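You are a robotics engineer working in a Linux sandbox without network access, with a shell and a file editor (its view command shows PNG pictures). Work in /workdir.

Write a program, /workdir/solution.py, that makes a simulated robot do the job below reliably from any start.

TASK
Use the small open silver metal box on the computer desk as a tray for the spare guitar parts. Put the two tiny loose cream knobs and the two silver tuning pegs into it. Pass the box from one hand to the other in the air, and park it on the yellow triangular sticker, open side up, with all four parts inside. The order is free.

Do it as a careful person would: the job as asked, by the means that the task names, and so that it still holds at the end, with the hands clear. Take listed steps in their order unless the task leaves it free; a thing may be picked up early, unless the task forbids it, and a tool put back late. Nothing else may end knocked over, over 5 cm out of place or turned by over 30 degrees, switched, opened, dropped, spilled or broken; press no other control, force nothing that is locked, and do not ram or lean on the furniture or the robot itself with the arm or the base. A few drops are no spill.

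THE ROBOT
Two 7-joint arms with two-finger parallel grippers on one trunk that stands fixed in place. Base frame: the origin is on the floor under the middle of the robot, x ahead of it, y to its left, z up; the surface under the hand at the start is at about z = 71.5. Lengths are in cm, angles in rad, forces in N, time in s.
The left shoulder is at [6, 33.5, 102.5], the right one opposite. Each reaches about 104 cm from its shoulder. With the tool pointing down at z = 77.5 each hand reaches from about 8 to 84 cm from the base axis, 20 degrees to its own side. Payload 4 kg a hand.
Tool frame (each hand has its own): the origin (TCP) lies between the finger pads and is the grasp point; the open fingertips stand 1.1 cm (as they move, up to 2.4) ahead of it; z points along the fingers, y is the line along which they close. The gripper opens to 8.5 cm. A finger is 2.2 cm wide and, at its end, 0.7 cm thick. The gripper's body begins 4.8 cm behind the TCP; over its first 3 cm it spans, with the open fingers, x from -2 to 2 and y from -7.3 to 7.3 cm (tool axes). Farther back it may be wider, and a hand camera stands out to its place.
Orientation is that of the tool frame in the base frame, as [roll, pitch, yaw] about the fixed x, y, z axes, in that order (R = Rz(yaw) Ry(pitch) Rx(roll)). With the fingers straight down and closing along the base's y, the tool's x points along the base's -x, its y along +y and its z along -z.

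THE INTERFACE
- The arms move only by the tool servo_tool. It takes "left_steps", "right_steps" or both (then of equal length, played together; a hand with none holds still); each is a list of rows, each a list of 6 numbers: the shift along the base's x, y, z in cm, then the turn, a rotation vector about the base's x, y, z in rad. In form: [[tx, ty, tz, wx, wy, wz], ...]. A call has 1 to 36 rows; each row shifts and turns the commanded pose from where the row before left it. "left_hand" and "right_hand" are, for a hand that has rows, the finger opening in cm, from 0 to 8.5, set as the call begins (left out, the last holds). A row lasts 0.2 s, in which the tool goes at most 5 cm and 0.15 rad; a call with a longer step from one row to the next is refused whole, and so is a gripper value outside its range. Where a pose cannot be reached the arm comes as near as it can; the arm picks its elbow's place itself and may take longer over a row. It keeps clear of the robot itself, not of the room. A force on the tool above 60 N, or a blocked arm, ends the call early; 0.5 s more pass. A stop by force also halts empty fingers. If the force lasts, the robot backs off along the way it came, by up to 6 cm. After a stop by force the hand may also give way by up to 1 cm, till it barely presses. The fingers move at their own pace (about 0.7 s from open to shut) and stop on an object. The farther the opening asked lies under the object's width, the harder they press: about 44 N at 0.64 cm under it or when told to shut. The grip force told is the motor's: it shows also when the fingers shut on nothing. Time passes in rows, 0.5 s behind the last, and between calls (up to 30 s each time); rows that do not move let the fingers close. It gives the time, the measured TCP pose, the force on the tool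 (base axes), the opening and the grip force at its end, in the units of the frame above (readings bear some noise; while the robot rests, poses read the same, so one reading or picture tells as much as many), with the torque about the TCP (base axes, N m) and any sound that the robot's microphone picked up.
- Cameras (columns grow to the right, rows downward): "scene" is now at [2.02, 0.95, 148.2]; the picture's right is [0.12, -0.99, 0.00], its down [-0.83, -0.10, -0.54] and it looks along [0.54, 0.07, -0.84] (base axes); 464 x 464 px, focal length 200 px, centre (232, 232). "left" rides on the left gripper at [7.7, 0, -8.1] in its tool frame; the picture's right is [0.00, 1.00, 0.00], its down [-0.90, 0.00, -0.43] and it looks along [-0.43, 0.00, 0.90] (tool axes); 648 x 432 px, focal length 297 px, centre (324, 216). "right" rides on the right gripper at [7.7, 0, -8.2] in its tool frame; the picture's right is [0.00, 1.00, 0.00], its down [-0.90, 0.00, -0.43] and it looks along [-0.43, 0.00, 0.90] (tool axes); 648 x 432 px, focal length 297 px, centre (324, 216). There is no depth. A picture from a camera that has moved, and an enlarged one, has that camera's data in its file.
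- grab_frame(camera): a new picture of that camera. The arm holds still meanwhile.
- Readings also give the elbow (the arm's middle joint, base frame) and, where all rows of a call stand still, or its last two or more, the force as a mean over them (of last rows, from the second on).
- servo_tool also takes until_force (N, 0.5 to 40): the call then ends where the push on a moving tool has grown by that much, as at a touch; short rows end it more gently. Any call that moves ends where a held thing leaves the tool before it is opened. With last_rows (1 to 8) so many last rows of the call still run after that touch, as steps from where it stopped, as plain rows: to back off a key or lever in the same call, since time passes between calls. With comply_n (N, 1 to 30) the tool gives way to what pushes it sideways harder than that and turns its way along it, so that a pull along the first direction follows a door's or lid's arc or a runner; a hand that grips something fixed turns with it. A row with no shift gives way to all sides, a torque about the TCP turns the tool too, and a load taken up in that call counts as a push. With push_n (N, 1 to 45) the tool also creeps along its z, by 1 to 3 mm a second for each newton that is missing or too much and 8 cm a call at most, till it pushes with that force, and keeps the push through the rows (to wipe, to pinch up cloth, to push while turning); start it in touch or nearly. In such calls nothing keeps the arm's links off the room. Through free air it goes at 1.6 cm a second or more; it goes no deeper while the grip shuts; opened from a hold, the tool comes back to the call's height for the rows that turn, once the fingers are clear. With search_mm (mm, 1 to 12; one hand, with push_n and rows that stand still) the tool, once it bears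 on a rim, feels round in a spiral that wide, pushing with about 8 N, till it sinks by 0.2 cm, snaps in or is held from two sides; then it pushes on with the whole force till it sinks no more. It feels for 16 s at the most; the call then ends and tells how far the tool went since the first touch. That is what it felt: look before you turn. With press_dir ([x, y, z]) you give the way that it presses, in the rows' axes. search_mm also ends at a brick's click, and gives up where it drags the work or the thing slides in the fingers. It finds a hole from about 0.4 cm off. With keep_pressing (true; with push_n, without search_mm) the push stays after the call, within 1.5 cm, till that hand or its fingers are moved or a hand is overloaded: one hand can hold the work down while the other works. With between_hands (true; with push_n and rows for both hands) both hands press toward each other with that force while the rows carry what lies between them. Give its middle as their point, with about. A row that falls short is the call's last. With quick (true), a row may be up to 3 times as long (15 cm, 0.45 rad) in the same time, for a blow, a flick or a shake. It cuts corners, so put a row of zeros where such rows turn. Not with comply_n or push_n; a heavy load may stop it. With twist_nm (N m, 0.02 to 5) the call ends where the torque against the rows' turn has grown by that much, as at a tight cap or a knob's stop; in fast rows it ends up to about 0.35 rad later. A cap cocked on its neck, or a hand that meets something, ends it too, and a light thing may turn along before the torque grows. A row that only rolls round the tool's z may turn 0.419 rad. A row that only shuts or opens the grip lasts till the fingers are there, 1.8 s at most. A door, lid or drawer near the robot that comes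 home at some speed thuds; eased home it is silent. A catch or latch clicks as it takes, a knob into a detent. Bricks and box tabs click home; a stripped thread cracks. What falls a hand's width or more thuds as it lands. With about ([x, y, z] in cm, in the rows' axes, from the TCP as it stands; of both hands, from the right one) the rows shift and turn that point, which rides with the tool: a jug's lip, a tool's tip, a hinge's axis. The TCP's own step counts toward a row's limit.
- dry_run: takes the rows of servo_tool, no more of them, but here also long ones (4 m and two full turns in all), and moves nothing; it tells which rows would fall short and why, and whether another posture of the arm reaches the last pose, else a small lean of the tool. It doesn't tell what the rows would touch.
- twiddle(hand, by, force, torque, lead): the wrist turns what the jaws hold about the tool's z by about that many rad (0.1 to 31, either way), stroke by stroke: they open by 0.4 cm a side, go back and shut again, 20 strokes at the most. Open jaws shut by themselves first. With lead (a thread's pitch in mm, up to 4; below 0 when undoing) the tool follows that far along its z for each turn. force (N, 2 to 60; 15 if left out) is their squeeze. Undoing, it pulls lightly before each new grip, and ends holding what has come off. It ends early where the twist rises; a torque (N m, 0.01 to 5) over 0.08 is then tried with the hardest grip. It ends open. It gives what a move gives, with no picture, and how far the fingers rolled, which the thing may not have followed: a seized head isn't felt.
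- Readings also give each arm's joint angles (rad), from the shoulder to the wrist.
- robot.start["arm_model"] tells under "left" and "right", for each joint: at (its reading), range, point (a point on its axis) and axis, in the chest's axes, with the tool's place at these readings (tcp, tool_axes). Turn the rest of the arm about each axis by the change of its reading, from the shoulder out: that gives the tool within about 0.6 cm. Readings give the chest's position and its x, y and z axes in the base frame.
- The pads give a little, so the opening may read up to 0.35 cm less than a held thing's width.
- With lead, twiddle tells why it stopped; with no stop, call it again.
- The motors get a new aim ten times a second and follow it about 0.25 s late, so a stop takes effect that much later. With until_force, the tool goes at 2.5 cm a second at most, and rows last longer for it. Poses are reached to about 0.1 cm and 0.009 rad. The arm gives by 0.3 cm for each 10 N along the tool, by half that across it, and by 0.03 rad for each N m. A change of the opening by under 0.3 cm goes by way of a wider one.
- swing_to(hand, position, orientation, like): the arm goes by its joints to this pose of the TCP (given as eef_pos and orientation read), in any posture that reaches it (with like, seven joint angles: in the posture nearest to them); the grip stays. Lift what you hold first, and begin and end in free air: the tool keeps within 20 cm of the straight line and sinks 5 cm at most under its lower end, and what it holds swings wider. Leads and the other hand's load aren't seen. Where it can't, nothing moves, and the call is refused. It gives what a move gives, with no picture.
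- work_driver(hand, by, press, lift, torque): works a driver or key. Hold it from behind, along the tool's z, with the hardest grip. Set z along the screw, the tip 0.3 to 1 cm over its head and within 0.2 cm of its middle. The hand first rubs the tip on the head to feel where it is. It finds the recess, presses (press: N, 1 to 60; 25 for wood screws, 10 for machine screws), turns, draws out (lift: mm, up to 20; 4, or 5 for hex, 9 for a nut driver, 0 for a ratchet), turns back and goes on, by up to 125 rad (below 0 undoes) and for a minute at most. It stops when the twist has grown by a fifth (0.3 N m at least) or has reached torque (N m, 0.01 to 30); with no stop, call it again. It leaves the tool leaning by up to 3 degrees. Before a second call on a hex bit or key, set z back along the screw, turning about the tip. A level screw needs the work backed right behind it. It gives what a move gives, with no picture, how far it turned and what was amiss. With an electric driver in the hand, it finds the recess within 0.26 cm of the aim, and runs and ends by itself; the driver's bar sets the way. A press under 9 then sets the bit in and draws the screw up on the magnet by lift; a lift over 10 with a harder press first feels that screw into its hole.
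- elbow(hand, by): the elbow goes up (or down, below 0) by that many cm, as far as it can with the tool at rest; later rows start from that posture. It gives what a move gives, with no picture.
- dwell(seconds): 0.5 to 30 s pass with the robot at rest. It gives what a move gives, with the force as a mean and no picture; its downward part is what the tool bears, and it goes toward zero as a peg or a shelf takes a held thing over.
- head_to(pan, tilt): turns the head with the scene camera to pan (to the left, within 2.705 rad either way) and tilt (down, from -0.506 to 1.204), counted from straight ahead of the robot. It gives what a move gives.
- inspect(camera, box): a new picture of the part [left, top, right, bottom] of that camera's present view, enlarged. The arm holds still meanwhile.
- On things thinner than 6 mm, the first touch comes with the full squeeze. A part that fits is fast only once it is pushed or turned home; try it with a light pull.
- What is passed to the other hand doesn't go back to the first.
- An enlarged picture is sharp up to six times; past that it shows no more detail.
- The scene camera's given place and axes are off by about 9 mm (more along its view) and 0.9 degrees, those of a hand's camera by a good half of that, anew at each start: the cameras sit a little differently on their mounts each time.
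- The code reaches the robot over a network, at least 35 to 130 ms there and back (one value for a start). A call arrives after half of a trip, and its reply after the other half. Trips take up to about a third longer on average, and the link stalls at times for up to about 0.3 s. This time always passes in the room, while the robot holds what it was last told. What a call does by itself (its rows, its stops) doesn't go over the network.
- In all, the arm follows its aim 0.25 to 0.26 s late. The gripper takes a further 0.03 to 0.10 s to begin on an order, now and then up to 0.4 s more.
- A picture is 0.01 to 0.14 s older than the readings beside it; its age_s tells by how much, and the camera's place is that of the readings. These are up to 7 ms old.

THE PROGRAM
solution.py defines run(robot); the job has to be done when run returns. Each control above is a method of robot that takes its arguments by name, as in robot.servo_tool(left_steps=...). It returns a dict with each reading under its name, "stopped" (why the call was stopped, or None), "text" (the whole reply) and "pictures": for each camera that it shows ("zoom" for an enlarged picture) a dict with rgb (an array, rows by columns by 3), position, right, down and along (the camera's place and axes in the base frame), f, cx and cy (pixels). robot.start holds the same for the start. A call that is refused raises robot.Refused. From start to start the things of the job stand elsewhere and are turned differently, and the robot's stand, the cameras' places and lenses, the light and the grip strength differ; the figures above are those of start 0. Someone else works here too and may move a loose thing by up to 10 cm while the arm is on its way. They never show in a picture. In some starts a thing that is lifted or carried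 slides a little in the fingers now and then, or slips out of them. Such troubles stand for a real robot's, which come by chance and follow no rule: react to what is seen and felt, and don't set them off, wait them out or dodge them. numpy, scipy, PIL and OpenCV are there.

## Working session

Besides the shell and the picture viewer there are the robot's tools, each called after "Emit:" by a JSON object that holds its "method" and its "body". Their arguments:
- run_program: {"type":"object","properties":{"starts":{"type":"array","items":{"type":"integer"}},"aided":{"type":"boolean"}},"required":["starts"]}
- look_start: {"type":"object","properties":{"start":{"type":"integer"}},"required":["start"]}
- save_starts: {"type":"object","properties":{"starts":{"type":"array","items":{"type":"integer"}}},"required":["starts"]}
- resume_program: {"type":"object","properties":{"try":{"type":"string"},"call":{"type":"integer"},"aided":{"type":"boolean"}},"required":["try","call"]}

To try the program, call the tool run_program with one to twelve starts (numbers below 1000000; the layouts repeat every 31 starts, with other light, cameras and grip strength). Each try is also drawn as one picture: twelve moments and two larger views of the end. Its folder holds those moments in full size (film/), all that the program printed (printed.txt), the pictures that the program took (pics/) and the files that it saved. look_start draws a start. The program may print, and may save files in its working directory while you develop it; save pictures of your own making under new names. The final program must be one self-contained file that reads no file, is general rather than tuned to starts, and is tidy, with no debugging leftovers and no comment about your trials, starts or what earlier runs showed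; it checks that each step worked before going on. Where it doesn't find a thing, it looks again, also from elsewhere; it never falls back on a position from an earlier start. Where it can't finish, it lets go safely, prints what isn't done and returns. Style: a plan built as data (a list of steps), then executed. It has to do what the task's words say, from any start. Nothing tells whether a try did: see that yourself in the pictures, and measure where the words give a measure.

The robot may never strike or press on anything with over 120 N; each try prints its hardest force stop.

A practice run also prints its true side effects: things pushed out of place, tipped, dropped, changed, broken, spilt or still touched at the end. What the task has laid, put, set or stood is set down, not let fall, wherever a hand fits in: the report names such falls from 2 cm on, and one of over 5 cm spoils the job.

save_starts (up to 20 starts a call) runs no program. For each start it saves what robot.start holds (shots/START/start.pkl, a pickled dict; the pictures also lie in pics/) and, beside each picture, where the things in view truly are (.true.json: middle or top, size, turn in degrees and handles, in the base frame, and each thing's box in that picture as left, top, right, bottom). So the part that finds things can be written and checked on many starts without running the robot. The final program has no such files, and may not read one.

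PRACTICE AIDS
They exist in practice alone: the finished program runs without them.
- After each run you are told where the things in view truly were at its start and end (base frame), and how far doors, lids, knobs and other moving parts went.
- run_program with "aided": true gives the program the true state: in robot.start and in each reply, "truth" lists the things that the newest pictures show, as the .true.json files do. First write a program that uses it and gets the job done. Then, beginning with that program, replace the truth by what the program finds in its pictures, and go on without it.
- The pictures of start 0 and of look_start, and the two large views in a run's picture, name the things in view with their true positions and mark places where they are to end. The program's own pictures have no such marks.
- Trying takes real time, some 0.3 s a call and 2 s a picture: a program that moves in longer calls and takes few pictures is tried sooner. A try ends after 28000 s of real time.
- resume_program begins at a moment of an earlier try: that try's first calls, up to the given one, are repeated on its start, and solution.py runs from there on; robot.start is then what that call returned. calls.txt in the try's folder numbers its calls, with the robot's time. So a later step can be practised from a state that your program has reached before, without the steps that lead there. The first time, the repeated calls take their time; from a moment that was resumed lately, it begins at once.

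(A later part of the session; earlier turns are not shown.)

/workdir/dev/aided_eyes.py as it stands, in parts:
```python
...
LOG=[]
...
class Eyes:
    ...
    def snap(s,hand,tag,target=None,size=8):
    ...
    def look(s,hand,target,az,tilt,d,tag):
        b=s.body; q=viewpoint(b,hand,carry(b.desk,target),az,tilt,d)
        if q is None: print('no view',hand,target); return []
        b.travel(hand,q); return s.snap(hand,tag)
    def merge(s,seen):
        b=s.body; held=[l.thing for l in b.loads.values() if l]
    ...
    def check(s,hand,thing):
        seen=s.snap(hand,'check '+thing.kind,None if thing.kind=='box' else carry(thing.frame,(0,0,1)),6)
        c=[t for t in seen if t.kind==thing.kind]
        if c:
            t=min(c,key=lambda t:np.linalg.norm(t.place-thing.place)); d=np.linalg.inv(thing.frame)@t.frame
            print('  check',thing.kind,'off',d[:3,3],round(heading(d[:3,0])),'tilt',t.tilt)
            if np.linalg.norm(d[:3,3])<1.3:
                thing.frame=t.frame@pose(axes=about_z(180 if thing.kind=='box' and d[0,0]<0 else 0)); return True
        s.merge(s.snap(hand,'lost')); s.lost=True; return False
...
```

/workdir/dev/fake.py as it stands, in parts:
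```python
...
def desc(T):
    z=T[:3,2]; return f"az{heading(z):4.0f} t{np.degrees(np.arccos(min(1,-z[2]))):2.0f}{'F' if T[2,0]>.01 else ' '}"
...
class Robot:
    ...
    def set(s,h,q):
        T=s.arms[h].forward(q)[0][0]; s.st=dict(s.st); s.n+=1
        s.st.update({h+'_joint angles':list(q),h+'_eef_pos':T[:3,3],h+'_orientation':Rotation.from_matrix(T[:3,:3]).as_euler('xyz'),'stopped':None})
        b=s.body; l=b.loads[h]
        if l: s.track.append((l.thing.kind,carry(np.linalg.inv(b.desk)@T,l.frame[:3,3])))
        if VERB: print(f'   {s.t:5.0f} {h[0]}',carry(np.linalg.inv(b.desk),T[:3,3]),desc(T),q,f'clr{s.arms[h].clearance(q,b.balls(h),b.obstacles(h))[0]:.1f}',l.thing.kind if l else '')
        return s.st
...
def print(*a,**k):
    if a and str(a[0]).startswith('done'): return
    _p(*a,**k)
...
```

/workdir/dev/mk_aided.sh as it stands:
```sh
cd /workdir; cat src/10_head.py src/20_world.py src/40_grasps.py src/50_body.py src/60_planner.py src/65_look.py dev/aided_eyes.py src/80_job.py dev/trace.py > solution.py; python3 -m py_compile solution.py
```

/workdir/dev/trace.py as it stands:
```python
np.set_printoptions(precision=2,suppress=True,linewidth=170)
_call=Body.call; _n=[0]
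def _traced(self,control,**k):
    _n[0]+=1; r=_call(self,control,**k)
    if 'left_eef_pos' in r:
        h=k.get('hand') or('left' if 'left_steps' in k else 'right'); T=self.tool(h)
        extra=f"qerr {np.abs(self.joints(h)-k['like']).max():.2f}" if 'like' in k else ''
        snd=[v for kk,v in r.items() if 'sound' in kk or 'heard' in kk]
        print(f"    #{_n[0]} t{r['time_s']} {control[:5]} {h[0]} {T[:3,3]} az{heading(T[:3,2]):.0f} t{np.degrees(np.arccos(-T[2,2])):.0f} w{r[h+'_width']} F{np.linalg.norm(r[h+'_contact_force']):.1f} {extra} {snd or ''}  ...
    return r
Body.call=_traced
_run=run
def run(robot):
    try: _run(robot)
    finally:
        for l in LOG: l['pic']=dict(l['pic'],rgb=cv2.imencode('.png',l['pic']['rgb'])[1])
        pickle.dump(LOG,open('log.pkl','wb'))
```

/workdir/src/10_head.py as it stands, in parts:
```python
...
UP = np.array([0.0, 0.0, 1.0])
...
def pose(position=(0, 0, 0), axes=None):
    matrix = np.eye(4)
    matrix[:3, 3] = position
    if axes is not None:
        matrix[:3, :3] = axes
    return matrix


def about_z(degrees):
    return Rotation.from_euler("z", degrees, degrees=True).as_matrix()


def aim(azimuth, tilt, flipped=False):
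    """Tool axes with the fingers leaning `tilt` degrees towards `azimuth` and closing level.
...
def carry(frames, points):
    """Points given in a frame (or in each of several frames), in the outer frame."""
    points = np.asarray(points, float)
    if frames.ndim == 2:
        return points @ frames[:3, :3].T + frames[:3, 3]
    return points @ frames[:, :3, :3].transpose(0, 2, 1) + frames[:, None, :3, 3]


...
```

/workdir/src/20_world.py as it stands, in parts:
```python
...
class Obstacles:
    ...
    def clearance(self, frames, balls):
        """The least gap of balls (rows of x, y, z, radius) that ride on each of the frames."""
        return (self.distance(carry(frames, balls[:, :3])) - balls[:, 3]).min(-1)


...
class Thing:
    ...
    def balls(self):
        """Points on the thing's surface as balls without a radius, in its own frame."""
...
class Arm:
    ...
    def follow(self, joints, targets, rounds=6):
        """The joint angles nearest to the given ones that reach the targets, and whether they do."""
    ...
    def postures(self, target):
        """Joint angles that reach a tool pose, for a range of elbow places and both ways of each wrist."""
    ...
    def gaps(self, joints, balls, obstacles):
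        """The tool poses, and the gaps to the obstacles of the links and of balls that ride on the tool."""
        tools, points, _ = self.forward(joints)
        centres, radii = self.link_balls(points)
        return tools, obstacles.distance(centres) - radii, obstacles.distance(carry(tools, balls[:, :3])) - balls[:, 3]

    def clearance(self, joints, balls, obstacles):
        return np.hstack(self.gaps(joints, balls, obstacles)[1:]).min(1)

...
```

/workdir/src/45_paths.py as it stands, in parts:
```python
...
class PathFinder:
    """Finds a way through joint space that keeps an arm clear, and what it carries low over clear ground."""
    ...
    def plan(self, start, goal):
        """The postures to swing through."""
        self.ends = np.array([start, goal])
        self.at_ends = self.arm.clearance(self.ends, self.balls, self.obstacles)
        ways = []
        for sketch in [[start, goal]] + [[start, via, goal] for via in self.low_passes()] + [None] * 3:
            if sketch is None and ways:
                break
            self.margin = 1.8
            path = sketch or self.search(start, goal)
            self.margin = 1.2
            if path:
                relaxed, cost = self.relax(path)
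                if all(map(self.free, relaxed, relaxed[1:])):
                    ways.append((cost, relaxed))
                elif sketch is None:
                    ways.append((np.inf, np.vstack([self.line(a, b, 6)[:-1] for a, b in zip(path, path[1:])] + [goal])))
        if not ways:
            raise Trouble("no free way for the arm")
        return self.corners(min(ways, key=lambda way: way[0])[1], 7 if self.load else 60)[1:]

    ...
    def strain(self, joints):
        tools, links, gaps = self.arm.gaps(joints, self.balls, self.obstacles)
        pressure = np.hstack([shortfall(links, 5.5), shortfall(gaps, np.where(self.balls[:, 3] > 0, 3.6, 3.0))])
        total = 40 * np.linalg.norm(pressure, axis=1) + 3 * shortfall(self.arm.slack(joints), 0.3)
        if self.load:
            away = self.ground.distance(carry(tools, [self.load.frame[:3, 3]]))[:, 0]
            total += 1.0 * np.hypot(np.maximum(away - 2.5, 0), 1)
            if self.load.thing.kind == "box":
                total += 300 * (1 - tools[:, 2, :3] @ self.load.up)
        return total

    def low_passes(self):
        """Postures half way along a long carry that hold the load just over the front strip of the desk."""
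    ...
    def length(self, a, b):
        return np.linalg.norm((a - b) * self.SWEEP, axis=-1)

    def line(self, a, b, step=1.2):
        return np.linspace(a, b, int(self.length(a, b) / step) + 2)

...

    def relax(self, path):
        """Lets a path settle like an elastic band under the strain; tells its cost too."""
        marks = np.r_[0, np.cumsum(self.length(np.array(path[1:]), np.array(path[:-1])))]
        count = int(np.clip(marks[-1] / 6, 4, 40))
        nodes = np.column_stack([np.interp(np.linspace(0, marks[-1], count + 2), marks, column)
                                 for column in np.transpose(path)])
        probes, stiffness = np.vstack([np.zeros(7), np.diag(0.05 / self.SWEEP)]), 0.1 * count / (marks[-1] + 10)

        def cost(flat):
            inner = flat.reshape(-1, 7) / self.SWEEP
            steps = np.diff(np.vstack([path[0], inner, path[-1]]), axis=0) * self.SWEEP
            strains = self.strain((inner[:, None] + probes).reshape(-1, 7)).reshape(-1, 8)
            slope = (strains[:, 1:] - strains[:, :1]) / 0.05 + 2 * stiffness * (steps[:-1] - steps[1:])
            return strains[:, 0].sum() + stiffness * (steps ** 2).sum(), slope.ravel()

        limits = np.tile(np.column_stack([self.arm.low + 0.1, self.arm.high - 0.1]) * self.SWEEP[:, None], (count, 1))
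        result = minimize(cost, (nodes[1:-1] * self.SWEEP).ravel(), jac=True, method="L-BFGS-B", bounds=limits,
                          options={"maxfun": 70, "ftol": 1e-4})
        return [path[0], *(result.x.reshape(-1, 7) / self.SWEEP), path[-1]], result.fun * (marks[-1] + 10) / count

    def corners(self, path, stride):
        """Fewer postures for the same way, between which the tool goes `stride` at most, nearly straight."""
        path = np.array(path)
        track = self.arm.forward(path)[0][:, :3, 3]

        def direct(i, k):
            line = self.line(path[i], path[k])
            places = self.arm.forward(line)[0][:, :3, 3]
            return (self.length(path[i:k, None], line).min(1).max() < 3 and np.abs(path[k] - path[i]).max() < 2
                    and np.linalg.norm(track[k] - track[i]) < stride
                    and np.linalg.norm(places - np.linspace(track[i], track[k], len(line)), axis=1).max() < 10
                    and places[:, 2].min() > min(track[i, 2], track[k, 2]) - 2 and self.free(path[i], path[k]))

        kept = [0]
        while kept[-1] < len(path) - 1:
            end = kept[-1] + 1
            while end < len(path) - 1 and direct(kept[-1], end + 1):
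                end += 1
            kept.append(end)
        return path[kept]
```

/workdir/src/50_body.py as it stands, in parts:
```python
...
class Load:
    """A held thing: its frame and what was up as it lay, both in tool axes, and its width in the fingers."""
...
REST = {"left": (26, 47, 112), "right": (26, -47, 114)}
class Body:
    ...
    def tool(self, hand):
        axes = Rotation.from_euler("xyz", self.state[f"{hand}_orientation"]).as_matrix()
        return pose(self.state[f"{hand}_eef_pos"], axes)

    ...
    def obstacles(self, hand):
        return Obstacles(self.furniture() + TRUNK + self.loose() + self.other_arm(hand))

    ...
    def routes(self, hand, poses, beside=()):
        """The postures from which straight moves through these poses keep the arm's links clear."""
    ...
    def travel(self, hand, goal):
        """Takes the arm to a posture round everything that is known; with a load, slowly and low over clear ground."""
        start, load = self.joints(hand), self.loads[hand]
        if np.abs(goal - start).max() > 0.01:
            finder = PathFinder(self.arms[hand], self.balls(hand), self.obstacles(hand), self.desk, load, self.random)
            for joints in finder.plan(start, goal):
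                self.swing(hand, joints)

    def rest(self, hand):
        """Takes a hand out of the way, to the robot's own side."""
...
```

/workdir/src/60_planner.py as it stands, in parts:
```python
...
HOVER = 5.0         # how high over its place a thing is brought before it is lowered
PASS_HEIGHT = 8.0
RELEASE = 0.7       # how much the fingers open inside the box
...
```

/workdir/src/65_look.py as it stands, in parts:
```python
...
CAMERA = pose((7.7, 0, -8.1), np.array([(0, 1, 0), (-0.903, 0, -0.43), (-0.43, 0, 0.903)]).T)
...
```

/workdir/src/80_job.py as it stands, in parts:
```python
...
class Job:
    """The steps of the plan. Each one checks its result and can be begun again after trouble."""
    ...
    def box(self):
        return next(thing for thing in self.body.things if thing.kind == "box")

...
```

```bash
cd /workdir/dev; export OMP_NUM_THREADS=1; cat > t10.py <<'E'
exec(open('fake.py').read().split("if __name__")[0])
r=Robot(0); j=Job(r); b=j.body; b.desk=pose((40,40,71.5)); b.things=[Thing('box',b.desk@pose((7.6,-5,0),about_z(59)))]
r.set('left',b.routes('left',[pose(REST['left'],aim(0,0))]).first[3]); b.state=r.st; b.state['right_width']=1.1
arm=b.arms['right']; q0=np.array([0.4,0.7,0.4,1.7,0.5,0.5,1.8]); q1=np.array([0.8,1.1,-0.5,1.1,0.9,0.5,2.6])
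q0=arm.follow(q0,b.desk@pose((27.7,-74.4,16.5),aim(-40,35)))[0][0]; q1=arm.follow(q1,b.desk@pose((8.2,-4,8.5),aim(59,35)))[0][0]
b.loads['right']=Load(Thing('knob',np.eye(4)),pose((0,0,3),np.diag([1,-1,-1.])),np.array([0,0,-1.]),None,1.1)
F=PathFinder(arm,b.balls('right'),b.obstacles('right'),b.desk,b.loads['right'],b.random); F.ends=np.array([q0,q1]); F.at_ends=arm.clearance(F.ends,F.balls,F.obstacles); F.margin=1.2
def show(P):
    T,l,g=arm.gaps(np.array(P),F.balls,F.obstacles)
    for q,t,a,c,s in zip(P,T,l,g,F.strain(np.array(P))): print('   ',carry(np.linalg.inv(b.desk),t[:3,3]),desc(t),q,f'link{a.min():.1f}@{a.argmin()} hand{c.min():.1f}@{c.argmin()} s{s:.1f}')
for y in(-58,-48,-41,-33):
  for x in(2,15,18,22):
    J=np.vstack([arm.postures(pose(carry(b.desk,(x,y,6 if x<16 else 8)),aim(az,t))) for az in range(0,360,30) for t in(-30,-15,0,15,35)]); show([J[np.argmin(F.strain(J))]])
for v in F.low_passes():
    print('via'); show([v]); P,c=F.relax([q0,v,q1]); print(c,all(map(F.free,P,P[1:]))); show(P[::2])
E
python3 t10.py
```

```text
    [  2. -58.   6.] az -30 t35  [ 0.1  1.2 -1.2  2.3  1.7  1.7  0.3] link5.5@3 hand3.1@70 s2.2
    [ 15. -58.   6.] az-180 t15  [-0.1  1.1 -0.8  1.3 -2.6 -1.3  2.5] link5.2@8 hand1.9@3 s15.0
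    [ 18. -58.   8.] az-180 t15  [-0.1  1.1 -0.7  1.1 -2.6 -1.4  2.5] link2.8@8 hand0.6@41 s55.5
    [ 22. -58.   8.] az  90 t35  [ 0.5  1.3  1.2  1.5 -1.6  1.7 -0.7] link1.4@8 hand-0.7@81 s230.5
    [  2. -48.   6.] az   0 t35  [ 0.2  1.2 -1.2  2.3  1.9  1.6  0.6] link7.5@3 hand3.1@70 s2.1
    [ 15. -48.   6.] az 120 t15  [ 0.9  1.3  1.4  1.4 -1.5  1.7 -0.6] link6.1@5 hand1.6@48 s21.2
    [ 18. -48.   8.] az-120 t30F [-2.7 -1.3  2.7  0.5 -2.5 -1.8  0.4] link4.6@6 hand2.1@74 s10.0
    [ 22. -48.   8.] az  90 t30F [ 0.7  1.2  1.2  1.4 -1.6  1.6  2.2] link3.8@8 hand2.0@74 s14.6
    [  2. -41.   6.] az   0 t35  [1.1 0.8 0.  2.1 1.7 0.5 0.5] link8.0@8 hand3.1@70 s2.5
    [ 15. -41.   6.] az 150 t35  [ 0.3  1.2  0.   0.8  2.7 -1.6  2.4] link0.6@8 hand2.3@48 s32.8
    [ 18. -41.   8.] az 120 t30F [ 0.3  1.   0.   1.1  2.6 -1.2 -1.1] link5.1@8 hand2.1@74 s9.5
    [ 22. -41.   8.] az  90 t30F [ 0.8  1.4  1.4  1.3 -1.8  1.7  2. ] link5.6@5 hand2.0@74 s13.5
    [  2. -33.   6.] az   0 t35  [1.1 0.8 0.  1.9 1.3 0.6 0.8] link7.7@3 hand3.1@70 s2.0
    [ 15. -33.   6.] az-180 t15  [-2.7 -1.3  2.5  0.7  0.5  1.5 -0.8] link4.7@6 hand2.2@47 s6.7
    [ 18. -33.   8.] az 120 t35  [ 0.3  1.2 -0.2  0.9  2.7 -1.2  1.9] link4.2@8 hand2.1@70 s9.3
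    [ 22. -33.   8.] az  90 t35  [ 0.8  1.2  1.   1.3 -1.6  1.4 -1.2] link6.4@6 hand2.1@70 s12.4
via
    [  2.  -39.2   6. ] az -30 t35  [ 0.9  0.9 -0.3  1.8  1.1  1.   0.6] link8.4@0 hand3.1@70 s2.1
499.2068773376448 False
    [ 27.7 -74.4  16.5] az -40 t35  [0.4 0.7 0.4 1.7 0.5 0.5 1.8] link8.6@0 hand1.7@17 s21.9
    [ 27.8 -61.4  14.6] az -28 t30  [0.5 0.7 0.2 1.6 0.5 0.6 1.1] link8.6@0 hand3.2@47 s1.4
    [ 21.2 -56.5  21.8] az -36 t33  [0.6 0.6 0.1 1.6 0.7 0.8 1.8] link8.7@0 hand3.3@11 s9.2
    [ -0.6 -49.8   6.5] az -59 t28  [ 0.8  0.8 -0.2  1.9  0.8  0.9  1.5] link7.9@8 hand3.3@8 s4.9
    [  4.2 -33.4   6. ] az -13 t28  [ 0.9  0.9 -0.3  1.7  1.1  0.8  0.9] link8.4@0 hand3.0@70 s1.3
    [  5.1 -32.6   6. ] az -16 t29  [ 0.9  0.9 -0.3  1.6  1.1  0.9  1. ] link8.4@0 hand3.0@70 s1.3
    [  6.3 -25.8   6. ] az  -1 t25  [ 0.9  0.9 -0.3  1.5  1.   0.8  1.4] link8.3@0 hand3.0@70 s1.3
    [  5.9 -19.3   6.1] az  20 t22  [ 0.8  1.  -0.4  1.3  0.9  0.7  1.9] link8.3@0 hand3.1@70 s1.3
    [ 6.1 -7.8  8.4] az  62 t29  [ 0.8  1.1 -0.6  1.2  0.8  0.6  2.3] link8.2@0 hand2.9@20 s3.5
via
    [ 15.  -39.2   6. ] az -90 t35  [ 1.   1.4  0.7  0.5 -0.2  1.7  0.9] link3.2@6 hand1.4@21 s19.5
483.8549671011002 False
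    [ 27.7 -74.4  16.5] az -40 t35  [0.4 0.7 0.4 1.7 0.5 0.5 1.8] link8.6@0 hand1.7@17 s21.9
    [ 27.5 -64.7  14.4] az -37 t24  [0.5 0.8 0.3 1.5 0.2 0.7 1.3] link8.5@0 hand3.0@70 s1.2
    [ 26.2 -63.   14.4] az -54 t26  [0.6 0.8 0.4 1.4 0.2 0.9 1.3] link8.5@0 hand2.9@70 s1.3
    [ 27.5 -59.5  14.4] az -59 t29  [0.7 0.9 0.4 1.2 0.2 1.  1.4] link8.4@0 hand2.9@70 s1.3
    [ 27.4 -60.6  14.4] az -71 t33  [0.7 1.  0.5 1.1 0.2 1.2 1.3] link8.3@0 hand3.0@70 s1.3
    [ 28.2 -58.   15.6] az -75 t33  [0.7 1.1 0.6 0.9 0.1 1.3 1.2] link8.2@0 hand3.8@26 s2.5
    [ 24.2 -57.6  14.3] az -89 t37  [0.7 1.2 0.7 0.8 0.  1.5 1.1] link7.2@6 hand3.0@70 s1.6
    [  8.7 -28.    5.9] az-112 t16  [ 1.   1.3  0.5  0.6 -0.4  1.6  1. ] link7.3@6 hand2.8@70 s1.3
    [  9.5 -27.3   6. ] az -94 t19  [ 1.   1.3  0.5  0.5 -0.3  1.6  1.2] link7.9@0 hand2.9@70 s1.2
    [ 11.5 -31.9   5.8] az -94 t22  [ 0.9  1.3  0.4  0.6 -0.1  1.6  1.4] link6.3@6 hand2.8@70 s1.3
    [ 11.5 -31.9   6.1] az -91 t19  [0.9 1.2 0.2 0.7 0.  1.5 1.5] link6.6@6 hand3.1@70 s1.2
    [ 27.9 -57.8  14.2] az -75 t44  [0.7 1.1 0.3 0.9 0.5 1.4 1.4] link5.7@7 hand3.0@70 s1.6
    [  9.1 -21.6   6.1] az -22 t11  [ 0.9  1.1 -0.1  0.9  0.3  1.1  1.9] link8.2@0 hand3.0@70 s1.2
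    [ 11.  -16.8   6. ] az  20 t17  [ 0.8  1.1 -0.3  1.   0.6  0.9  2.2] link8.2@0 hand3.0@70 s1.2
    [ 6.7 -7.2  8.3] az  54 t27  [ 0.8  1.1 -0.5  1.1  0.7  0.7  2.5] link8.2@0 hand2.6@47 s3.9
```

```bash
cd /workdir; python3 - <<'E'
pf=open('src/45_paths.py').read()
a=pf.index('    def relax('); b=pf.index('    def corners(')
pf=pf[:a]+'''    def spaced(self, path, step):
        marks = np.r_[0, np.cumsum(self.length(np.array(path[1:]), np.array(path[:-1])))]
        even = np.linspace(0, marks[-1], int(np.clip(marks[-1] / step, 3, 50)) + 1)
        return np.column_stack([np.interp(even, marks, column) for column in np.transpose(path)])

    def relax(self, path):
        """Lets a path settle like an elastic band to the least strain along its length; tells that cost too."""
        probes = np.vstack([np.zeros(7), 0.05 * np.eye(7)])

        def cost(flat):
            nodes = np.vstack([band[0], flat.reshape(-1, 7), band[-1]])
            steps = np.diff(nodes, axis=0)
            lengths = np.linalg.norm(steps, axis=1, keepdims=True) + 1e-6
            middles = (nodes[1:] + nodes[:-1])[:, None] / 2
            strains = 1 + self.strain(((middles + probes) / self.SWEEP).reshape(-1, 7)).reshape(-1, 8)
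            push = lengths * (strains[:, 1:] - strains[:, :1]) / 0.05 / 2
            pull = steps * (strains[:, :1] / lengths + 2 * stiffness)
            slope = push[1:] + push[:-1] + pull[:-1] - pull[1:]
            return (strains[:, :1] * lengths + stiffness * lengths ** 2).sum(), slope.ravel()

        last, stiffness = np.inf, 0.15
        for _ in range(10):
            band = self.spaced(path, 6) * self.SWEEP
            low = np.maximum(band[1:-1] - 5, (self.arm.low + 0.1) * self.SWEEP).ravel()
            high = np.minimum(band[1:-1] + 5, (self.arm.high - 0.1) * self.SWEEP).ravel()
            result = minimize(cost, band[1:-1].ravel(), jac=True, method="L-BFGS-B", options={"maxfun": 10},
                              bounds=np.column_stack([low, np.maximum(low, high)]))
            path = np.vstack([band[0], result.x.reshape(-1, 7), band[-1]]) / self.SWEEP
            if result.fun > 0.97 * last:
                break
            last = result.fun
        return path, result.fun

'''+pf[b:]
pf=pf.replace("np.vstack([self.line(a, b, 6)[:-1] for a, b in zip(path, path[1:])] + [goal])","np.vstack([self.line(a, b, 6)[:-1] for a, b in zip(path, path[1:])] + [goal])")
pf=pf.replace("total = 40 * np.linalg.norm(pressure, axis=1)","total = 25 * np.linalg.norm(pressure, axis=1)")
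open('src/45_paths.py','w').write(pf)
s=open('dev/t10.py').read()
a=s.index('for y in(-58'); b=s.index('for v in F.low')
s=s[:a]+"t0=time.time();P,c=F.relax([q0,q1]); print(c,all(map(F.free,P,P[1:])),time.time()-t0); show(P[::3])\n"+s[b:].replace('P[::2]','P[::3]')
open('dev/t10.py','w').write(s)
E
cd dev; export OMP_NUM_THREADS=1; time python3 t10.py
```

```text
706.6759709469541 True 0.5311398506164551
    [ 27.7 -74.4  16.5] az -40 t35  [0.4 0.7 0.4 1.7 0.5 0.5 1.8] link8.6@0 hand1.7@17 s14.9
    [ 32.4 -57.   14. ] az -22 t34  [0.5 0.8 0.2 1.4 0.6 0.5 2. ] link8.5@0 hand2.6@70 s3.6
    [ 27.6 -27.4  16. ] az  22 t36  [ 0.7  0.9 -0.1  1.2  0.7  0.5  2.2] link4.6@8 hand2.4@15 s20.8
    [ 12.5 -14.7   6. ] az  45 t28  [ 0.8  1.1 -0.4  1.2  0.8  0.5  2.4] link6.3@7 hand2.7@44 s1.6
via
    [  2.  -39.2   6. ] az -30 t35  [ 0.9  0.9 -0.3  1.8  1.1  1.   0.6] link8.4@0 hand3.1@70 s2.1
973.990872538081 False
    [ 27.7 -74.4  16.5] az -40 t35  [0.4 0.7 0.4 1.7 0.5 0.5 1.8] link8.6@0 hand1.7@17 s14.9
    [ 26.5 -59.2  15.3] az -31 t35  [0.6 0.7 0.2 1.6 0.7 0.6 1.1] link8.2@8 hand3.2@15 s2.4
    [ 25.1 -55.3  24.7] az -31 t47  [0.7 0.6 0.1 1.6 1.  0.8 1.7] link8.7@0 hand3.9@11 s12.4
    [ -1.7 -52.8  10.8] az -69 t29  [ 0.8  0.7 -0.1  1.9  0.6  1.   1.8] link8.6@0 hand5.1@8 s8.4
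    [ -1.4 -46.7   5.9] az -54 t30  [ 0.9  0.8 -0.2  1.8  0.8  0.9  1.3] link8.5@0 hand3.1@76 s4.9
    [  4.1 -30.    5.6] az -13 t28  [ 0.9  0.9 -0.3  1.6  1.1  0.9  1.2] link8.4@0 hand2.6@70 s1.5
    [  5.1 -12.1   8.9] az  37 t28  [ 0.9  1.  -0.5  1.3  1.   0.7  1.9] link8.3@0 hand2.4@70 s5.0
    [ 8.2 -4.   8.5] az  59 t35  [ 0.8  1.1 -0.5  1.1  0.9  0.5  2.6] link8.1@0 hand3.0@20 s4.6
via
    [ 15.  -39.2   6. ] az -90 t35  [ 1.   1.4  0.7  0.5 -0.2  1.7  0.9] link3.2@6 hand1.4@21 s12.8
650.6887490375241 True
    [ 27.7 -74.4  16.5] az -40 t35  [0.4 0.7 0.4 1.7 0.5 0.5 1.8] link8.6@0 hand1.7@17 s14.9
    [ 28.3 -64.6  14.1] az -40 t27  [0.5 0.8 0.3 1.5 0.3 0.7 1.4] link8.5@0 hand2.6@70 s1.6
    [ 27.  -60.1  14.6] az -59 t28  [0.7 0.9 0.4 1.3 0.2 1.  1.4] link8.4@0 hand3.1@70 s1.4
    [ 25.4 -59.   14.1] az -77 t34  [0.7 1.  0.5 1.  0.1 1.2 1.3] link8.2@0 hand2.7@70 s1.4
    [ 23.3 -47.9  11.2] az -78 t30  [ 0.8  1.2  0.6  0.8 -0.   1.4  1. ] link5.3@6 hand5.2@1 s9.3
    [ 11.6 -30.2   5.7] az -84 t20  [ 1.   1.2  0.4  0.7 -0.1  1.5  1.3] link7.6@6 hand2.6@70 s1.5
    [ 11.6 -22.9   6.1] az -43 t18  [1.  1.2 0.1 0.7 0.2 1.3 1.7] link8.0@0 hand3.0@70 s1.2
    [ 11.9 -15.6   6.1] az   7 t18  [ 0.9  1.2 -0.2  0.9  0.5  1.   1.9] link8.1@0 hand3.0@70 s1.2
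    [ 12.7 -12.6   5.9] az  38 t24  [ 0.8  1.1 -0.4  1.   0.7  0.7  2.3] link8.1@0 hand2.4@44 s2.4
real	0m7.619s
user	0m6.941s
sys	0m0.491s
```

```bash
cd /workdir; python3 - <<'E'
s=open('dev/aided_eyes.py').read()
s=s.replace("""        b.travel(hand,q); return s.snap(hand,tag)
""","""        b.travel(hand,q); seen=s.snap(hand,tag); tr=s.truth
        if tag=='survey':
            for t in seen:
                c=carry(np.linalg.inv(b.tool(hand)@CAMERA),t.place)
                if t.kind=='peg' and c[2]<38 and abs(c[0]/c[2])<.8 and -.6<c[1]/c[2]<.3: s.snap(hand,'pegzoom',t.place+UP,5)
        s.truth=tr; return seen
""")
s=s.replace("if np.linalg.norm(d[:3,3])<1.3:","if np.linalg.norm(d[:3,3])<1.8:")
open('dev/aided_eyes.py','w').write(s)
s=open('dev/trace.py').read()
s=s.replace("""    if 'left_eef_pos' in r:
""","""    if 'left_eef_pos' in r:
        T0=np.linalg.inv(self.desk) if self.desk is not None else np.eye(4)
""").replace("{T[:3,3]} az","{carry(T0,T[:3,3])} az").replace("np.arccos(-T[2,2])","np.arccos(min(1,-T[2,2]))")
s=s.replace("""    try: _run(robot)
""","""    try:
        _run(robot)
        e=_job[0].eyes; b=e.body; c=carry(np.linalg.inv(b.desk),_job[0].box.place)
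        for az in(0,70): e.look('left',c,az,-10,22,'final'); e.snap('left','finalzoom',_job[0].box.place,9)
        b.rest('left')
""").replace("""        pickle.dump(LOG""","""        print('\\n'*60+' '*3500); print('cpu',_time.process_time())
        pickle.dump(LOG""")
s=s.replace("_run=run","""_job=[]; _ji=Job.__init__
def _j(s,r): _ji(s,r); _job.append(s)
Job.__init__=_j
_run=run""")
s=s.replace("""print('\\n'*60+' '*3500); print('cpu',_time.process_time())""","""print('cpu',_time.process_time()); _f.close()""")
s="""_f=open('trace.txt','w',buffering=1); _print=print
def print(*a,**k):
    _print(*a,**k,file=_f)
    if not str(a[0]).startswith('  '): _print(*a,**k)
"""+s
open('dev/trace.py','w').write(s)
s=open('src/60_planner.py').read()
s=s.replace("PASS_HEIGHT = 8.0","PASS_HEIGHT = 6.0")
open('src/60_planner.py','w').write(s)
E
sed -i 's#src/40_grasps.py src/50_body.py#src/40_grasps.py src/45_paths.py src/50_body.py#' dev/mk_aided.sh; bash dev/mk_aided.sh; cd dev; export OMP_NUM_THREADS=1; (python3 fake.py 1 2 > /tmp/f1.txt & python3 fake.py 3 5 > /tmp/f2.txt; wait); cat /tmp/f1.txt /tmp/f2.txt
```

```text
start 1
  r takes box w6.6 az-104 t20 ;  l takes box w6.6 az-135 t20 ; > az  45 t20  [  7. -22.   6.] yaw-135 lean0 away3.6/6.0 t85 n36 cpu16
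 > az  61 t20  [ 3.3 -5.7 -0.6] yaw61 lean0 away3.9/5.7 t110 n48 cpu18
  r takes knob w1.1 az -70 t48 ; > az  61 t40  [ 3.8 -0.   0.4] yaw70 lean8 away6.4/18.5 t149 n71 cpu29
  r takes knob w1.1 az -40 t35 ; > az  61 t35  [1.8 0.  0.3] yaw40 lean0 away8.5/22.0 t178 n91 cpu38
  l takes peg w0.6 az 180 t 0 ; > az 151 t 0  [-4.2 -0.   0.4] yaw-178 lean0 away5.6/7.1 t208 n105 cpu41
  l takes peg w0.6 az  40 t28 ; > az 106 t28  [-0.6 -0.5  0.3] yaw-95 lean0 away5.7/9.1 t238 n125 cpu56
start 2
  r takes box w6.6 az-122 t10 ;  l takes box w6.6 az-135 t28 ; > az  45 t10  [  7. -22.   6.] yaw45 lean0 away4.7/6.0 t78 n29 cpu42
 > az  34 t28  [13.6 -6.8 -0.6] yaw-146 lean0 away3.9/7.6 t101 n40 cpu44
  r takes knob w1.1 az -70 t48 ; > az  34 t40  [-3.9  0.   0.4] yaw-110 lean8 away6.9/17.5 t138 n62 cpu53
  r takes knob w1.1 az -40 t35 ; > az  34 t35  [-1.8  0.   0.3] yaw-140 lean0 away5.1/11.2 t180 n88 cpu66
  l takes peg w0.6 az-150 t10 ; > az 154 t10  [ 3.  -0.5  0.4] yaw-6 lean0 away3.9/6.8 t208 n102 cpu68
  l takes peg w0.6 az  30 t35 ; > az  49 t40  [-0.3  0.5  0.5] yaw73 lean5 away3.9/7.3 t243 n125 cpu83
start 3
  r takes box w6.6 az  -5 t20 ;  l takes box w6.6 az-135 t20 ; > az  45 t20  [ 10. -16.   6.] yaw-135 lean0 away5.2/6.0 t67 n27 cpu40
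 > az  64 t20  [ 4.1 -5.6 -0.6] yaw64 lean0 away3.3/5.4 t87 n37 cpu42
  r takes knob w1.1 az -70 t48 ; > az  64 t40  [ 3.8 -0.   0.4] yaw70 lean8 away5.2/13.7 t129 n62 cpu52
  r takes knob w1.1 az -40 t35 ; > az  64 t35  [1.8 0.  0.3] yaw40 lean0 away6.4/19.5 t167 n86 cpu62
  r takes peg w0.6 az -70 t28 ; > az  64 t28  [-4.2 -0.   0.4] yaw179 lean0 away3.8/6.5 t198 n102 cpu65
  l takes peg w0.6 az   0 t20 ; > az 154 t15  [-0.3 -0.1  0.5] yaw86 lean5 away4.6/7.4 t242 n129 cpu79
start 5
  r takes box w6.6 az -88 t20 ;  l takes box w6.6 az-135 t20 ; > az  45 t20  [  7. -22.   6.] yaw-135 lean0 away4.9/6.0 t76 n31 cpu36
 > az-125 t20  [13.6 -6.8 -0.6] yaw-125 lean0 away3.5/5.7 t94 n42 cpu37
  r takes knob w1.1 az -70 t48 ; > az  55 t40  [-3.8 -0.   0.4] yaw-110 lean8 away6.2/17.4 t134 n66 cpu49
  r takes knob w1.1 az -40 t35 ; > az  55 t35  [-1.8  0.   0.4] yaw-140 lean0 away5.3/10.9 t177 n91 cpu61
  l takes peg w0.6 az   0 t 0 ; > az -35 t 0  [4.2 0.  0.4] yaw-0 lean0 away4.4/7.3 t210 n105 cpu64
  l takes peg w0.6 az  30 t28 ; > az 145 t28  [0.3 0.  0.3] yaw-94 lean0 away4.1/6.4 t247 n129 cpu81
```

Emit:
{"method": "run_program", "body": {"starts": [1,2,3,5], "aided": true}}

```text
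start 1: the program ran to its end; ended at 325 s after 166 calls; force stops 0; side effects: none; picture: runs/006_start1/film.png
truly, at the start (base frame, cm): spare guitar knob middle [70.3, -34.4, 82.3], turned -90.0 degrees; open pedal shell middle [44.1, 1.7, 73.3], turned -14.0 degrees; spare guitar knob middle [69.8, -36.1, 82.3], turned -90.0 degrees; spare tuning peg middle [53.0, 22.8, 73.0], turned -18.0 degrees; spare tuning peg middle [44.5, -10.9, 73.0], turned -100.0 degrees; triangle sticker middle [44.7, 34.7, 71.5], turned -73.0 degrees; wireless microphone middle [48.2, -0.4, 91.1], turned -90.0 degrees; microphone stand middle [48.0, -39.7, 88.7], turned -90.0 degrees; space key middle [61.4, 14.5, 73.5], slid to -0.0 (shut 0.0, open 0.3); alt key middle [61.1, 21.3, 73.6], slid to -0.0 (shut 0.0, open 0.3); letter v key middle [63.1, 16.6, 73.7], slid to -0.0 (shut 0.0, open 0.3); letter b key middle [63.2, 14.8, 73.7], slid to -0.0 (shut 0.0, open 0.3); function key middle [61.0, 23.6, 73.6], slid to -0.0 (shut 0.0, open 0.3); second alt key middle [61.6, 7.7, 73.5], slid to -0.0 (shut 0.0, open 0.3); letter c key middle [63.0, 18.4, 73.7], slid to -0.0 (shut 0.0, open 0.3); letter n key middle [63.2, 13.0, 73.7], slid to -0.0 (shut 0.0, open 0.3)
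truly, at the end (base frame, cm): spare guitar knob middle [45.1, 37.6, 72.9], turned 41.0 degrees; open pedal shell middle [43.4, 34.2, 73.4], turned -29.0 degrees; spare guitar knob middle [43.9, 35.1, 72.9], turned 12.0 degrees; spare tuning peg middle [42.2, 31.2, 74.5], turned -120.0 degrees; spare tuning peg middle [44.5, -10.9, 73.0], turned -100.0 degrees; triangle sticker middle [44.7, 34.7, 71.5], turned -73.0 degrees; microphone boom middle [49.1, -23.3, 95.0], turned to -0.0 degrees (shut 0.0, open 40.0); wireless microphone middle [48.2, -0.4, 91.1], turned -90.0 degrees; microphone stand middle [48.0, -39.7, 88.7], turned -90.0 degrees; guitar pick middle [64.7, -23.0, 80.1], turned 10.0 degrees; screw clamp middle [40.3, -38.8, 70.5], turned -82.0 degrees; guitar pick middle [67.1, -20.1, 80.1], turned -70.0 degrees; keypad period key middle [62.3, -11.2, 73.5], slid to -0.0 (shut 0.0, open 0.3); egg shaker middle [65.4, -25.9, 73.9], turned -90.0 degrees; keypad zero key middle [62.2, -8.5, 73.5], slid to -0.0 (shut 0.0, open 0.3); forward arrow key middle [62.1, -5.3, 73.5], slid to -0.0 (shut 0.0, open 0.3)
truly, parts that move: space key slides from 0 (shut) to 3 (open) mm: -0 at the start, -0 to -0 on the way, -0 at the end; alt key slides from 0 (shut) to 3 (open) mm: -0 at the start, -0 to -0 on the way, -0 at the end; letter v key slides from 0 (shut) to 3 (open) mm: -0 at the start, -0 to -0 on the way, -0 at the end; letter b key slides from 0 (shut) to 3 (open) mm: -0 at the start, -0 to -0 on the way, -0 at the end; function key slides from 0 (shut) to 3 (open) mm: -0 at the start, -0 to -0 on the way, -0 at the end; second alt key slides from 0 (shut) to 3 (open) mm: -0 at the start, -0 to -0 on the way, -0 at the end; letter c key slides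 from 0 (shut) to 3 (open) mm: -0 at the start, -0 to -0 on the way, -0 at the end; letter n key slides from 0 (shut) to 3 (open) mm: -0 at the start, -0 to -0 on the way, -0 at the end
done: find the desk and the things on it
done: pass the box from the right hand to the left
done: park the box on the sticker
done: put the first knob into the box
done: put the second knob into the box
done: put the first peg into the box
trouble (put the second peg into the box): no way to take the peg
trouble (put the second peg into the box): no way to take the peg
trouble (put the second peg into the box): no way to take the peg
trouble (put the second peg into the box): no way to take the peg
not done: put the second peg into the box
cpu 78.818553462

start 2: the program ran to its end; ended at 391 s after 188 calls; force stops 0; side effects: none; picture: runs/006_start2/film.png
truly, at the start (base frame, cm): spare guitar knob middle [70.3, -34.4, 82.3], turned -90.0 degrees; open pedal shell middle [45.6, 8.1, 73.3], turned 148.0 degrees; spare guitar knob middle [69.8, -36.1, 82.3], turned -90.0 degrees; spare tuning peg middle [45.5, 28.6, 73.0], turned -96.0 degrees; spare tuning peg middle [48.6, -16.1, 73.0], turned -92.0 degrees; triangle sticker middle [55.1, 33.2, 71.5], turned -90.0 degrees; microphone boom middle [49.1, -23.3, 95.0], turned to -0.0 degrees (shut 0.0, open 40.0); wireless microphone middle [48.2, -0.4, 91.1], turned -90.0 degrees; square monitor screen middle [76.4, -32.3, 100.8], turned to -0.1 degrees (shut -2.0, open 15.0); guitar pick middle [64.7, -23.0, 80.1], turned 10.0 degrees; alt key middle [61.1, 21.3, 73.6], slid to -0.0 (shut 0.0, open 0.3); function key middle [61.0, 23.6, 73.6], slid to -0.0 (shut 0.0, open 0.3); control key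 middle [60.9, 25.9, 73.6], slid to -0.0 (shut 0.0, open 0.3); letter x key middle [62.9, 20.2, 73.7], slid to -0.0 (shut 0.0, open 0.3); letter z key middle [62.9, 22.1, 73.7], slid to -0.0 (shut 0.0, open 0.3); space key middle [61.4, 14.5, 73.5], slid to -0.0 (shut 0.0, open 0.3)
truly, at the end (base frame, cm): spare guitar knob middle [56.9, 35.4, 72.9], turned 15.0 degrees; open pedal shell middle [53.7, 33.2, 73.4], turned 125.0 degrees; spare guitar knob middle [54.8, 34.1, 72.9], turned -12.0 degrees; spare tuning peg middle [51.1, 32.2, 73.5], turned -156.0 degrees; spare tuning peg middle [51.8, 31.7, 73.8], turned 144.0 degrees; triangle sticker middle [55.1, 33.2, 71.5], turned -90.0 degrees; microphone boom middle [49.1, -23.3, 95.0], turned to -0.0 degrees (shut 0.0, open 40.0); microphone stand middle [48.0, -39.7, 88.7], turned -90.0 degrees
truly, parts that move: microphone boom turns from 0 (shut) to 40 (open) degrees: -0 at the start, -0 to -0 on the way, -0 at the end; square monitor screen turns from -2 (shut) to 15 (open) degrees: -0.1 at the start, -0.1 to -0.1 on the way, -0.1 at the end; alt key slides from 0 (shut) to 3 (open) mm: -0 at the start, -0 to -0 on the way, -0 at the end; function key slides from 0 (shut) to 3 (open) mm: -0 at the start, -0 to -0 on the way, -0 at the end; control key slides from 0 (shut) to 3 (open) mm: -0 at the start, -0 to -0 on the way, -0 at the end; letter x key slides from 0 (shut) to 3 (open) mm: -0 at the start, -0 to -0 on the way, -0 at the end; letter z key slides from 0 (shut) to 3 (open) mm: -0 at the start, -0 to -0 on the way, -0 at the end; space key slides from 0 (shut) to 3 (open) mm: -0 at the start, -0 to -0 on the way, -0 at the end
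done: find the desk and the things on it
done: pass the box from the right hand to the left
done: park the box on the sticker
done: put the first knob into the box
done: put the second knob into the box
done: put the first peg into the box
trouble (put the second peg into the box): the left hand was blocked at the peg
done: put the second peg into the box
done: take the hands away
cpu 102.840420687

start 3: the program ran to its end; ended at 411 s after 213 calls; force stops 0; side effects: none; picture: runs/006_start3/film.png
truly, at the start (base frame, cm): spare guitar knob middle [65.3, -34.4, 82.3], turned -90.0 degrees; open pedal shell middle [41.1, 17.3, 73.3], turned 85.0 degrees; spare guitar knob middle [64.8, -36.1, 82.3], turned -90.0 degrees; spare tuning peg middle [40.3, 5.1, 73.0], turned 109.0 degrees; spare tuning peg middle [40.1, -14.7, 73.0], turned -4.0 degrees; triangle sticker middle [40.4, 33.7, 71.5], turned -119.0 degrees; microphone boom middle [44.1, -23.3, 95.0], turned to -0.0 degrees (shut 0.0, open 40.0); guitar pick middle [59.7, -23.0, 80.1], turned 10.0 degrees; wireless microphone middle [43.2, -0.4, 91.1], turned -90.0 degrees; square monitor screen middle [71.4, -32.3, 100.8], turned to -0.1 degrees (shut -2.0, open 15.0); guitar pick middle [62.1, -20.1, 80.1], turned -70.0 degrees; pen cap middle [63.7, -31.8, 80.4], turned -36.0 degrees; square monitor power button middle [61.4, -43.4, 87.1], slid to -0.0 (shut 0.0, open 0.2); headphones middle [75.2, -27.2, 108.7], turned -126.0 degrees; guitar pick middle [58.5, -39.8, 80.1], turned -20.0 degrees; ballpoint pen middle [66.5, -28.0, 80.4], turned -36.0 degrees
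truly, at the end (base frame, cm): spare guitar knob middle [40.6, 38.0, 72.9], turned 40.0 degrees; open pedal shell middle [38.9, 34.5, 73.4], turned -28.0 degrees; spare guitar knob middle [39.5, 35.8, 72.9], turned 13.0 degrees; spare tuning peg middle [37.9, 32.9, 73.5], turned 156.0 degrees; spare tuning peg middle [36.9, 30.6, 73.6], turned 164.0 degrees; triangle sticker middle [40.4, 33.7, 71.5], turned -119.0 degrees; microphone boom middle [44.1, -23.3, 95.0], turned to -0.0 degrees (shut 0.0, open 40.0); microphone stand middle [43.0, -39.7, 88.7], turned -90.0 degrees; mug middle [53.0, 60.0, 80.7], turned -90.0 degrees
truly, parts that move: microphone boom turns from 0 (shut) to 40 (open) degrees: -0 at the start, -0 to -0 on the way, -0 at the end; square monitor screen turns from -2 (shut) to 15 (open) degrees: -0.1 at the start, -0.1 to -0.1 on the way, -0.1 at the end; square monitor power button slides from 0 (shut) to 2 (open) mm: -0 at the start, -0 to -0 on the way, -0 at the end; lamp neck turns from -5 (shut) to 12 (open) degrees: 0 at the start, 0 to 0 on the way, 0 at the end; alt key slides from 0 (shut) to 3 (open) mm: -0 at the start, -0 to -0 on the way, -0 at the end; space key slides from 0 (shut) to 3 (open) mm: -0 at the start, -0 to -0 on the way, -0 at the end; function key slides from 0 (shut) to 3 (open) mm: -0 at the start, -0 to -0 on the way, -0 at the end; letter c key slides from 0 (shut) to 3 (open) mm: -0 at the start, -0 to -0 on the way, -0 at the end
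done: find the desk and the things on it
done: pass the box from the right hand to the left
done: park the box on the sticker
done: put the first knob into the box
done: put the second knob into the box
trouble (put the first peg into the box): the right hand shut to 0.00 cm at the peg
trouble (put the first peg into the box): the peg is no longer where it was seen
done: put the first peg into the box
done: put the second peg into the box
done: take the hands away
cpu 97.877382379

start 5: the program ran to its end; ended at 372 s after 191 calls; force stops 0; side effects: none; picture: runs/006_start5/film.png
truly, at the start (base frame, cm): spare guitar knob middle [70.3, -34.4, 82.3], turned -90.0 degrees; open pedal shell middle [42.6, 0.0, 73.3], turned 2.0 degrees; spare guitar knob middle [69.8, -36.1, 82.3], turned -90.0 degrees; spare tuning peg middle [52.1, 20.0, 73.0], turned 180.0 degrees; spare tuning peg middle [46.7, -12.9, 73.0], turned 26.0 degrees; triangle sticker middle [55.1, 33.2, 71.5], turned -90.0 degrees; microphone boom middle [49.1, -23.3, 95.0], turned to -0.0 degrees (shut 0.0, open 40.0); wireless microphone middle [48.2, -0.4, 91.1], turned -90.0 degrees; square monitor screen middle [76.4, -32.3, 100.8], turned to -0.1 degrees (shut -2.0, open 15.0); guitar pick middle [63.5, -39.8, 80.1], turned -20.0 degrees; microphone stand middle [48.0, -39.7, 88.7], turned -90.0 degrees; pen cap middle [68.7, -31.8, 80.4], turned -36.0 degrees; guitar pick middle [64.7, -23.0, 80.1], turned 10.0 degrees; soda can middle [67.2, -50.5, 85.1], turned -95.0 degrees; headphones middle [80.2, -27.2, 108.7], turned -126.0 degrees; ballpoint pen middle [71.5, -28.0, 80.4], turned -36.0 degrees
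truly, at the end (base frame, cm): spare guitar knob middle [55.9, 36.6, 72.9], turned 38.0 degrees; open pedal shell middle [53.7, 33.3, 73.4], turned 145.0 degrees; spare guitar knob middle [54.6, 34.6, 72.9], turned 6.0 degrees; spare tuning peg middle [50.9, 31.1, 74.5], turned -82.0 degrees; spare tuning peg middle [53.3, 33.0, 73.5], turned 132.0 degrees; triangle sticker middle [55.1, 33.2, 71.5], turned -90.0 degrees; microphone boom middle [49.1, -23.3, 95.0], turned to -0.0 degrees (shut 0.0, open 40.0); microphone stand middle [48.0, -39.7, 88.7], turned -90.0 degrees
truly, parts that move: microphone boom turns from 0 (shut) to 40 (open) degrees: -0 at the start, -0 to -0 on the way, -0 at the end; square monitor screen turns from -2 (shut) to 15 (open) degrees: -0.1 at the start, -0.1 to -0.1 on the way, -0.1 at the end; lamp neck turns from -5 (shut) to 12 (open) degrees: 0 at the start, 0 to 0 on the way, 0 at the end; square monitor power button slides from 0 (shut) to 2 (open) mm: -0 at the start, -0 to -0 on the way, -0 at the end; space key slides from 0 (shut) to 3 (open) mm: -0 at the start, -0 to -0 on the way, -0 at the end; second alt key slides from 0 (shut) to 3 (open) mm: -0 at the start, -0 to -0 on the way, -0 at the end; letter n key slides from 0 (shut) to 3 (open) mm: -0 at the start, -0 to -0 on the way, -0 at the end; letter b key slides from 0 (shut) to 3 (open) mm: -0 at the start, -0 to -0 on the way, -0 at the end
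done: find the desk and the things on it
done: pass the box from the right hand to the left
done: park the box on the sticker
done: put the first knob into the box
done: put the second knob into the box
done: put the first peg into the box
done: put the second peg into the box
done: take the hands away
cpu 89.947927367
```

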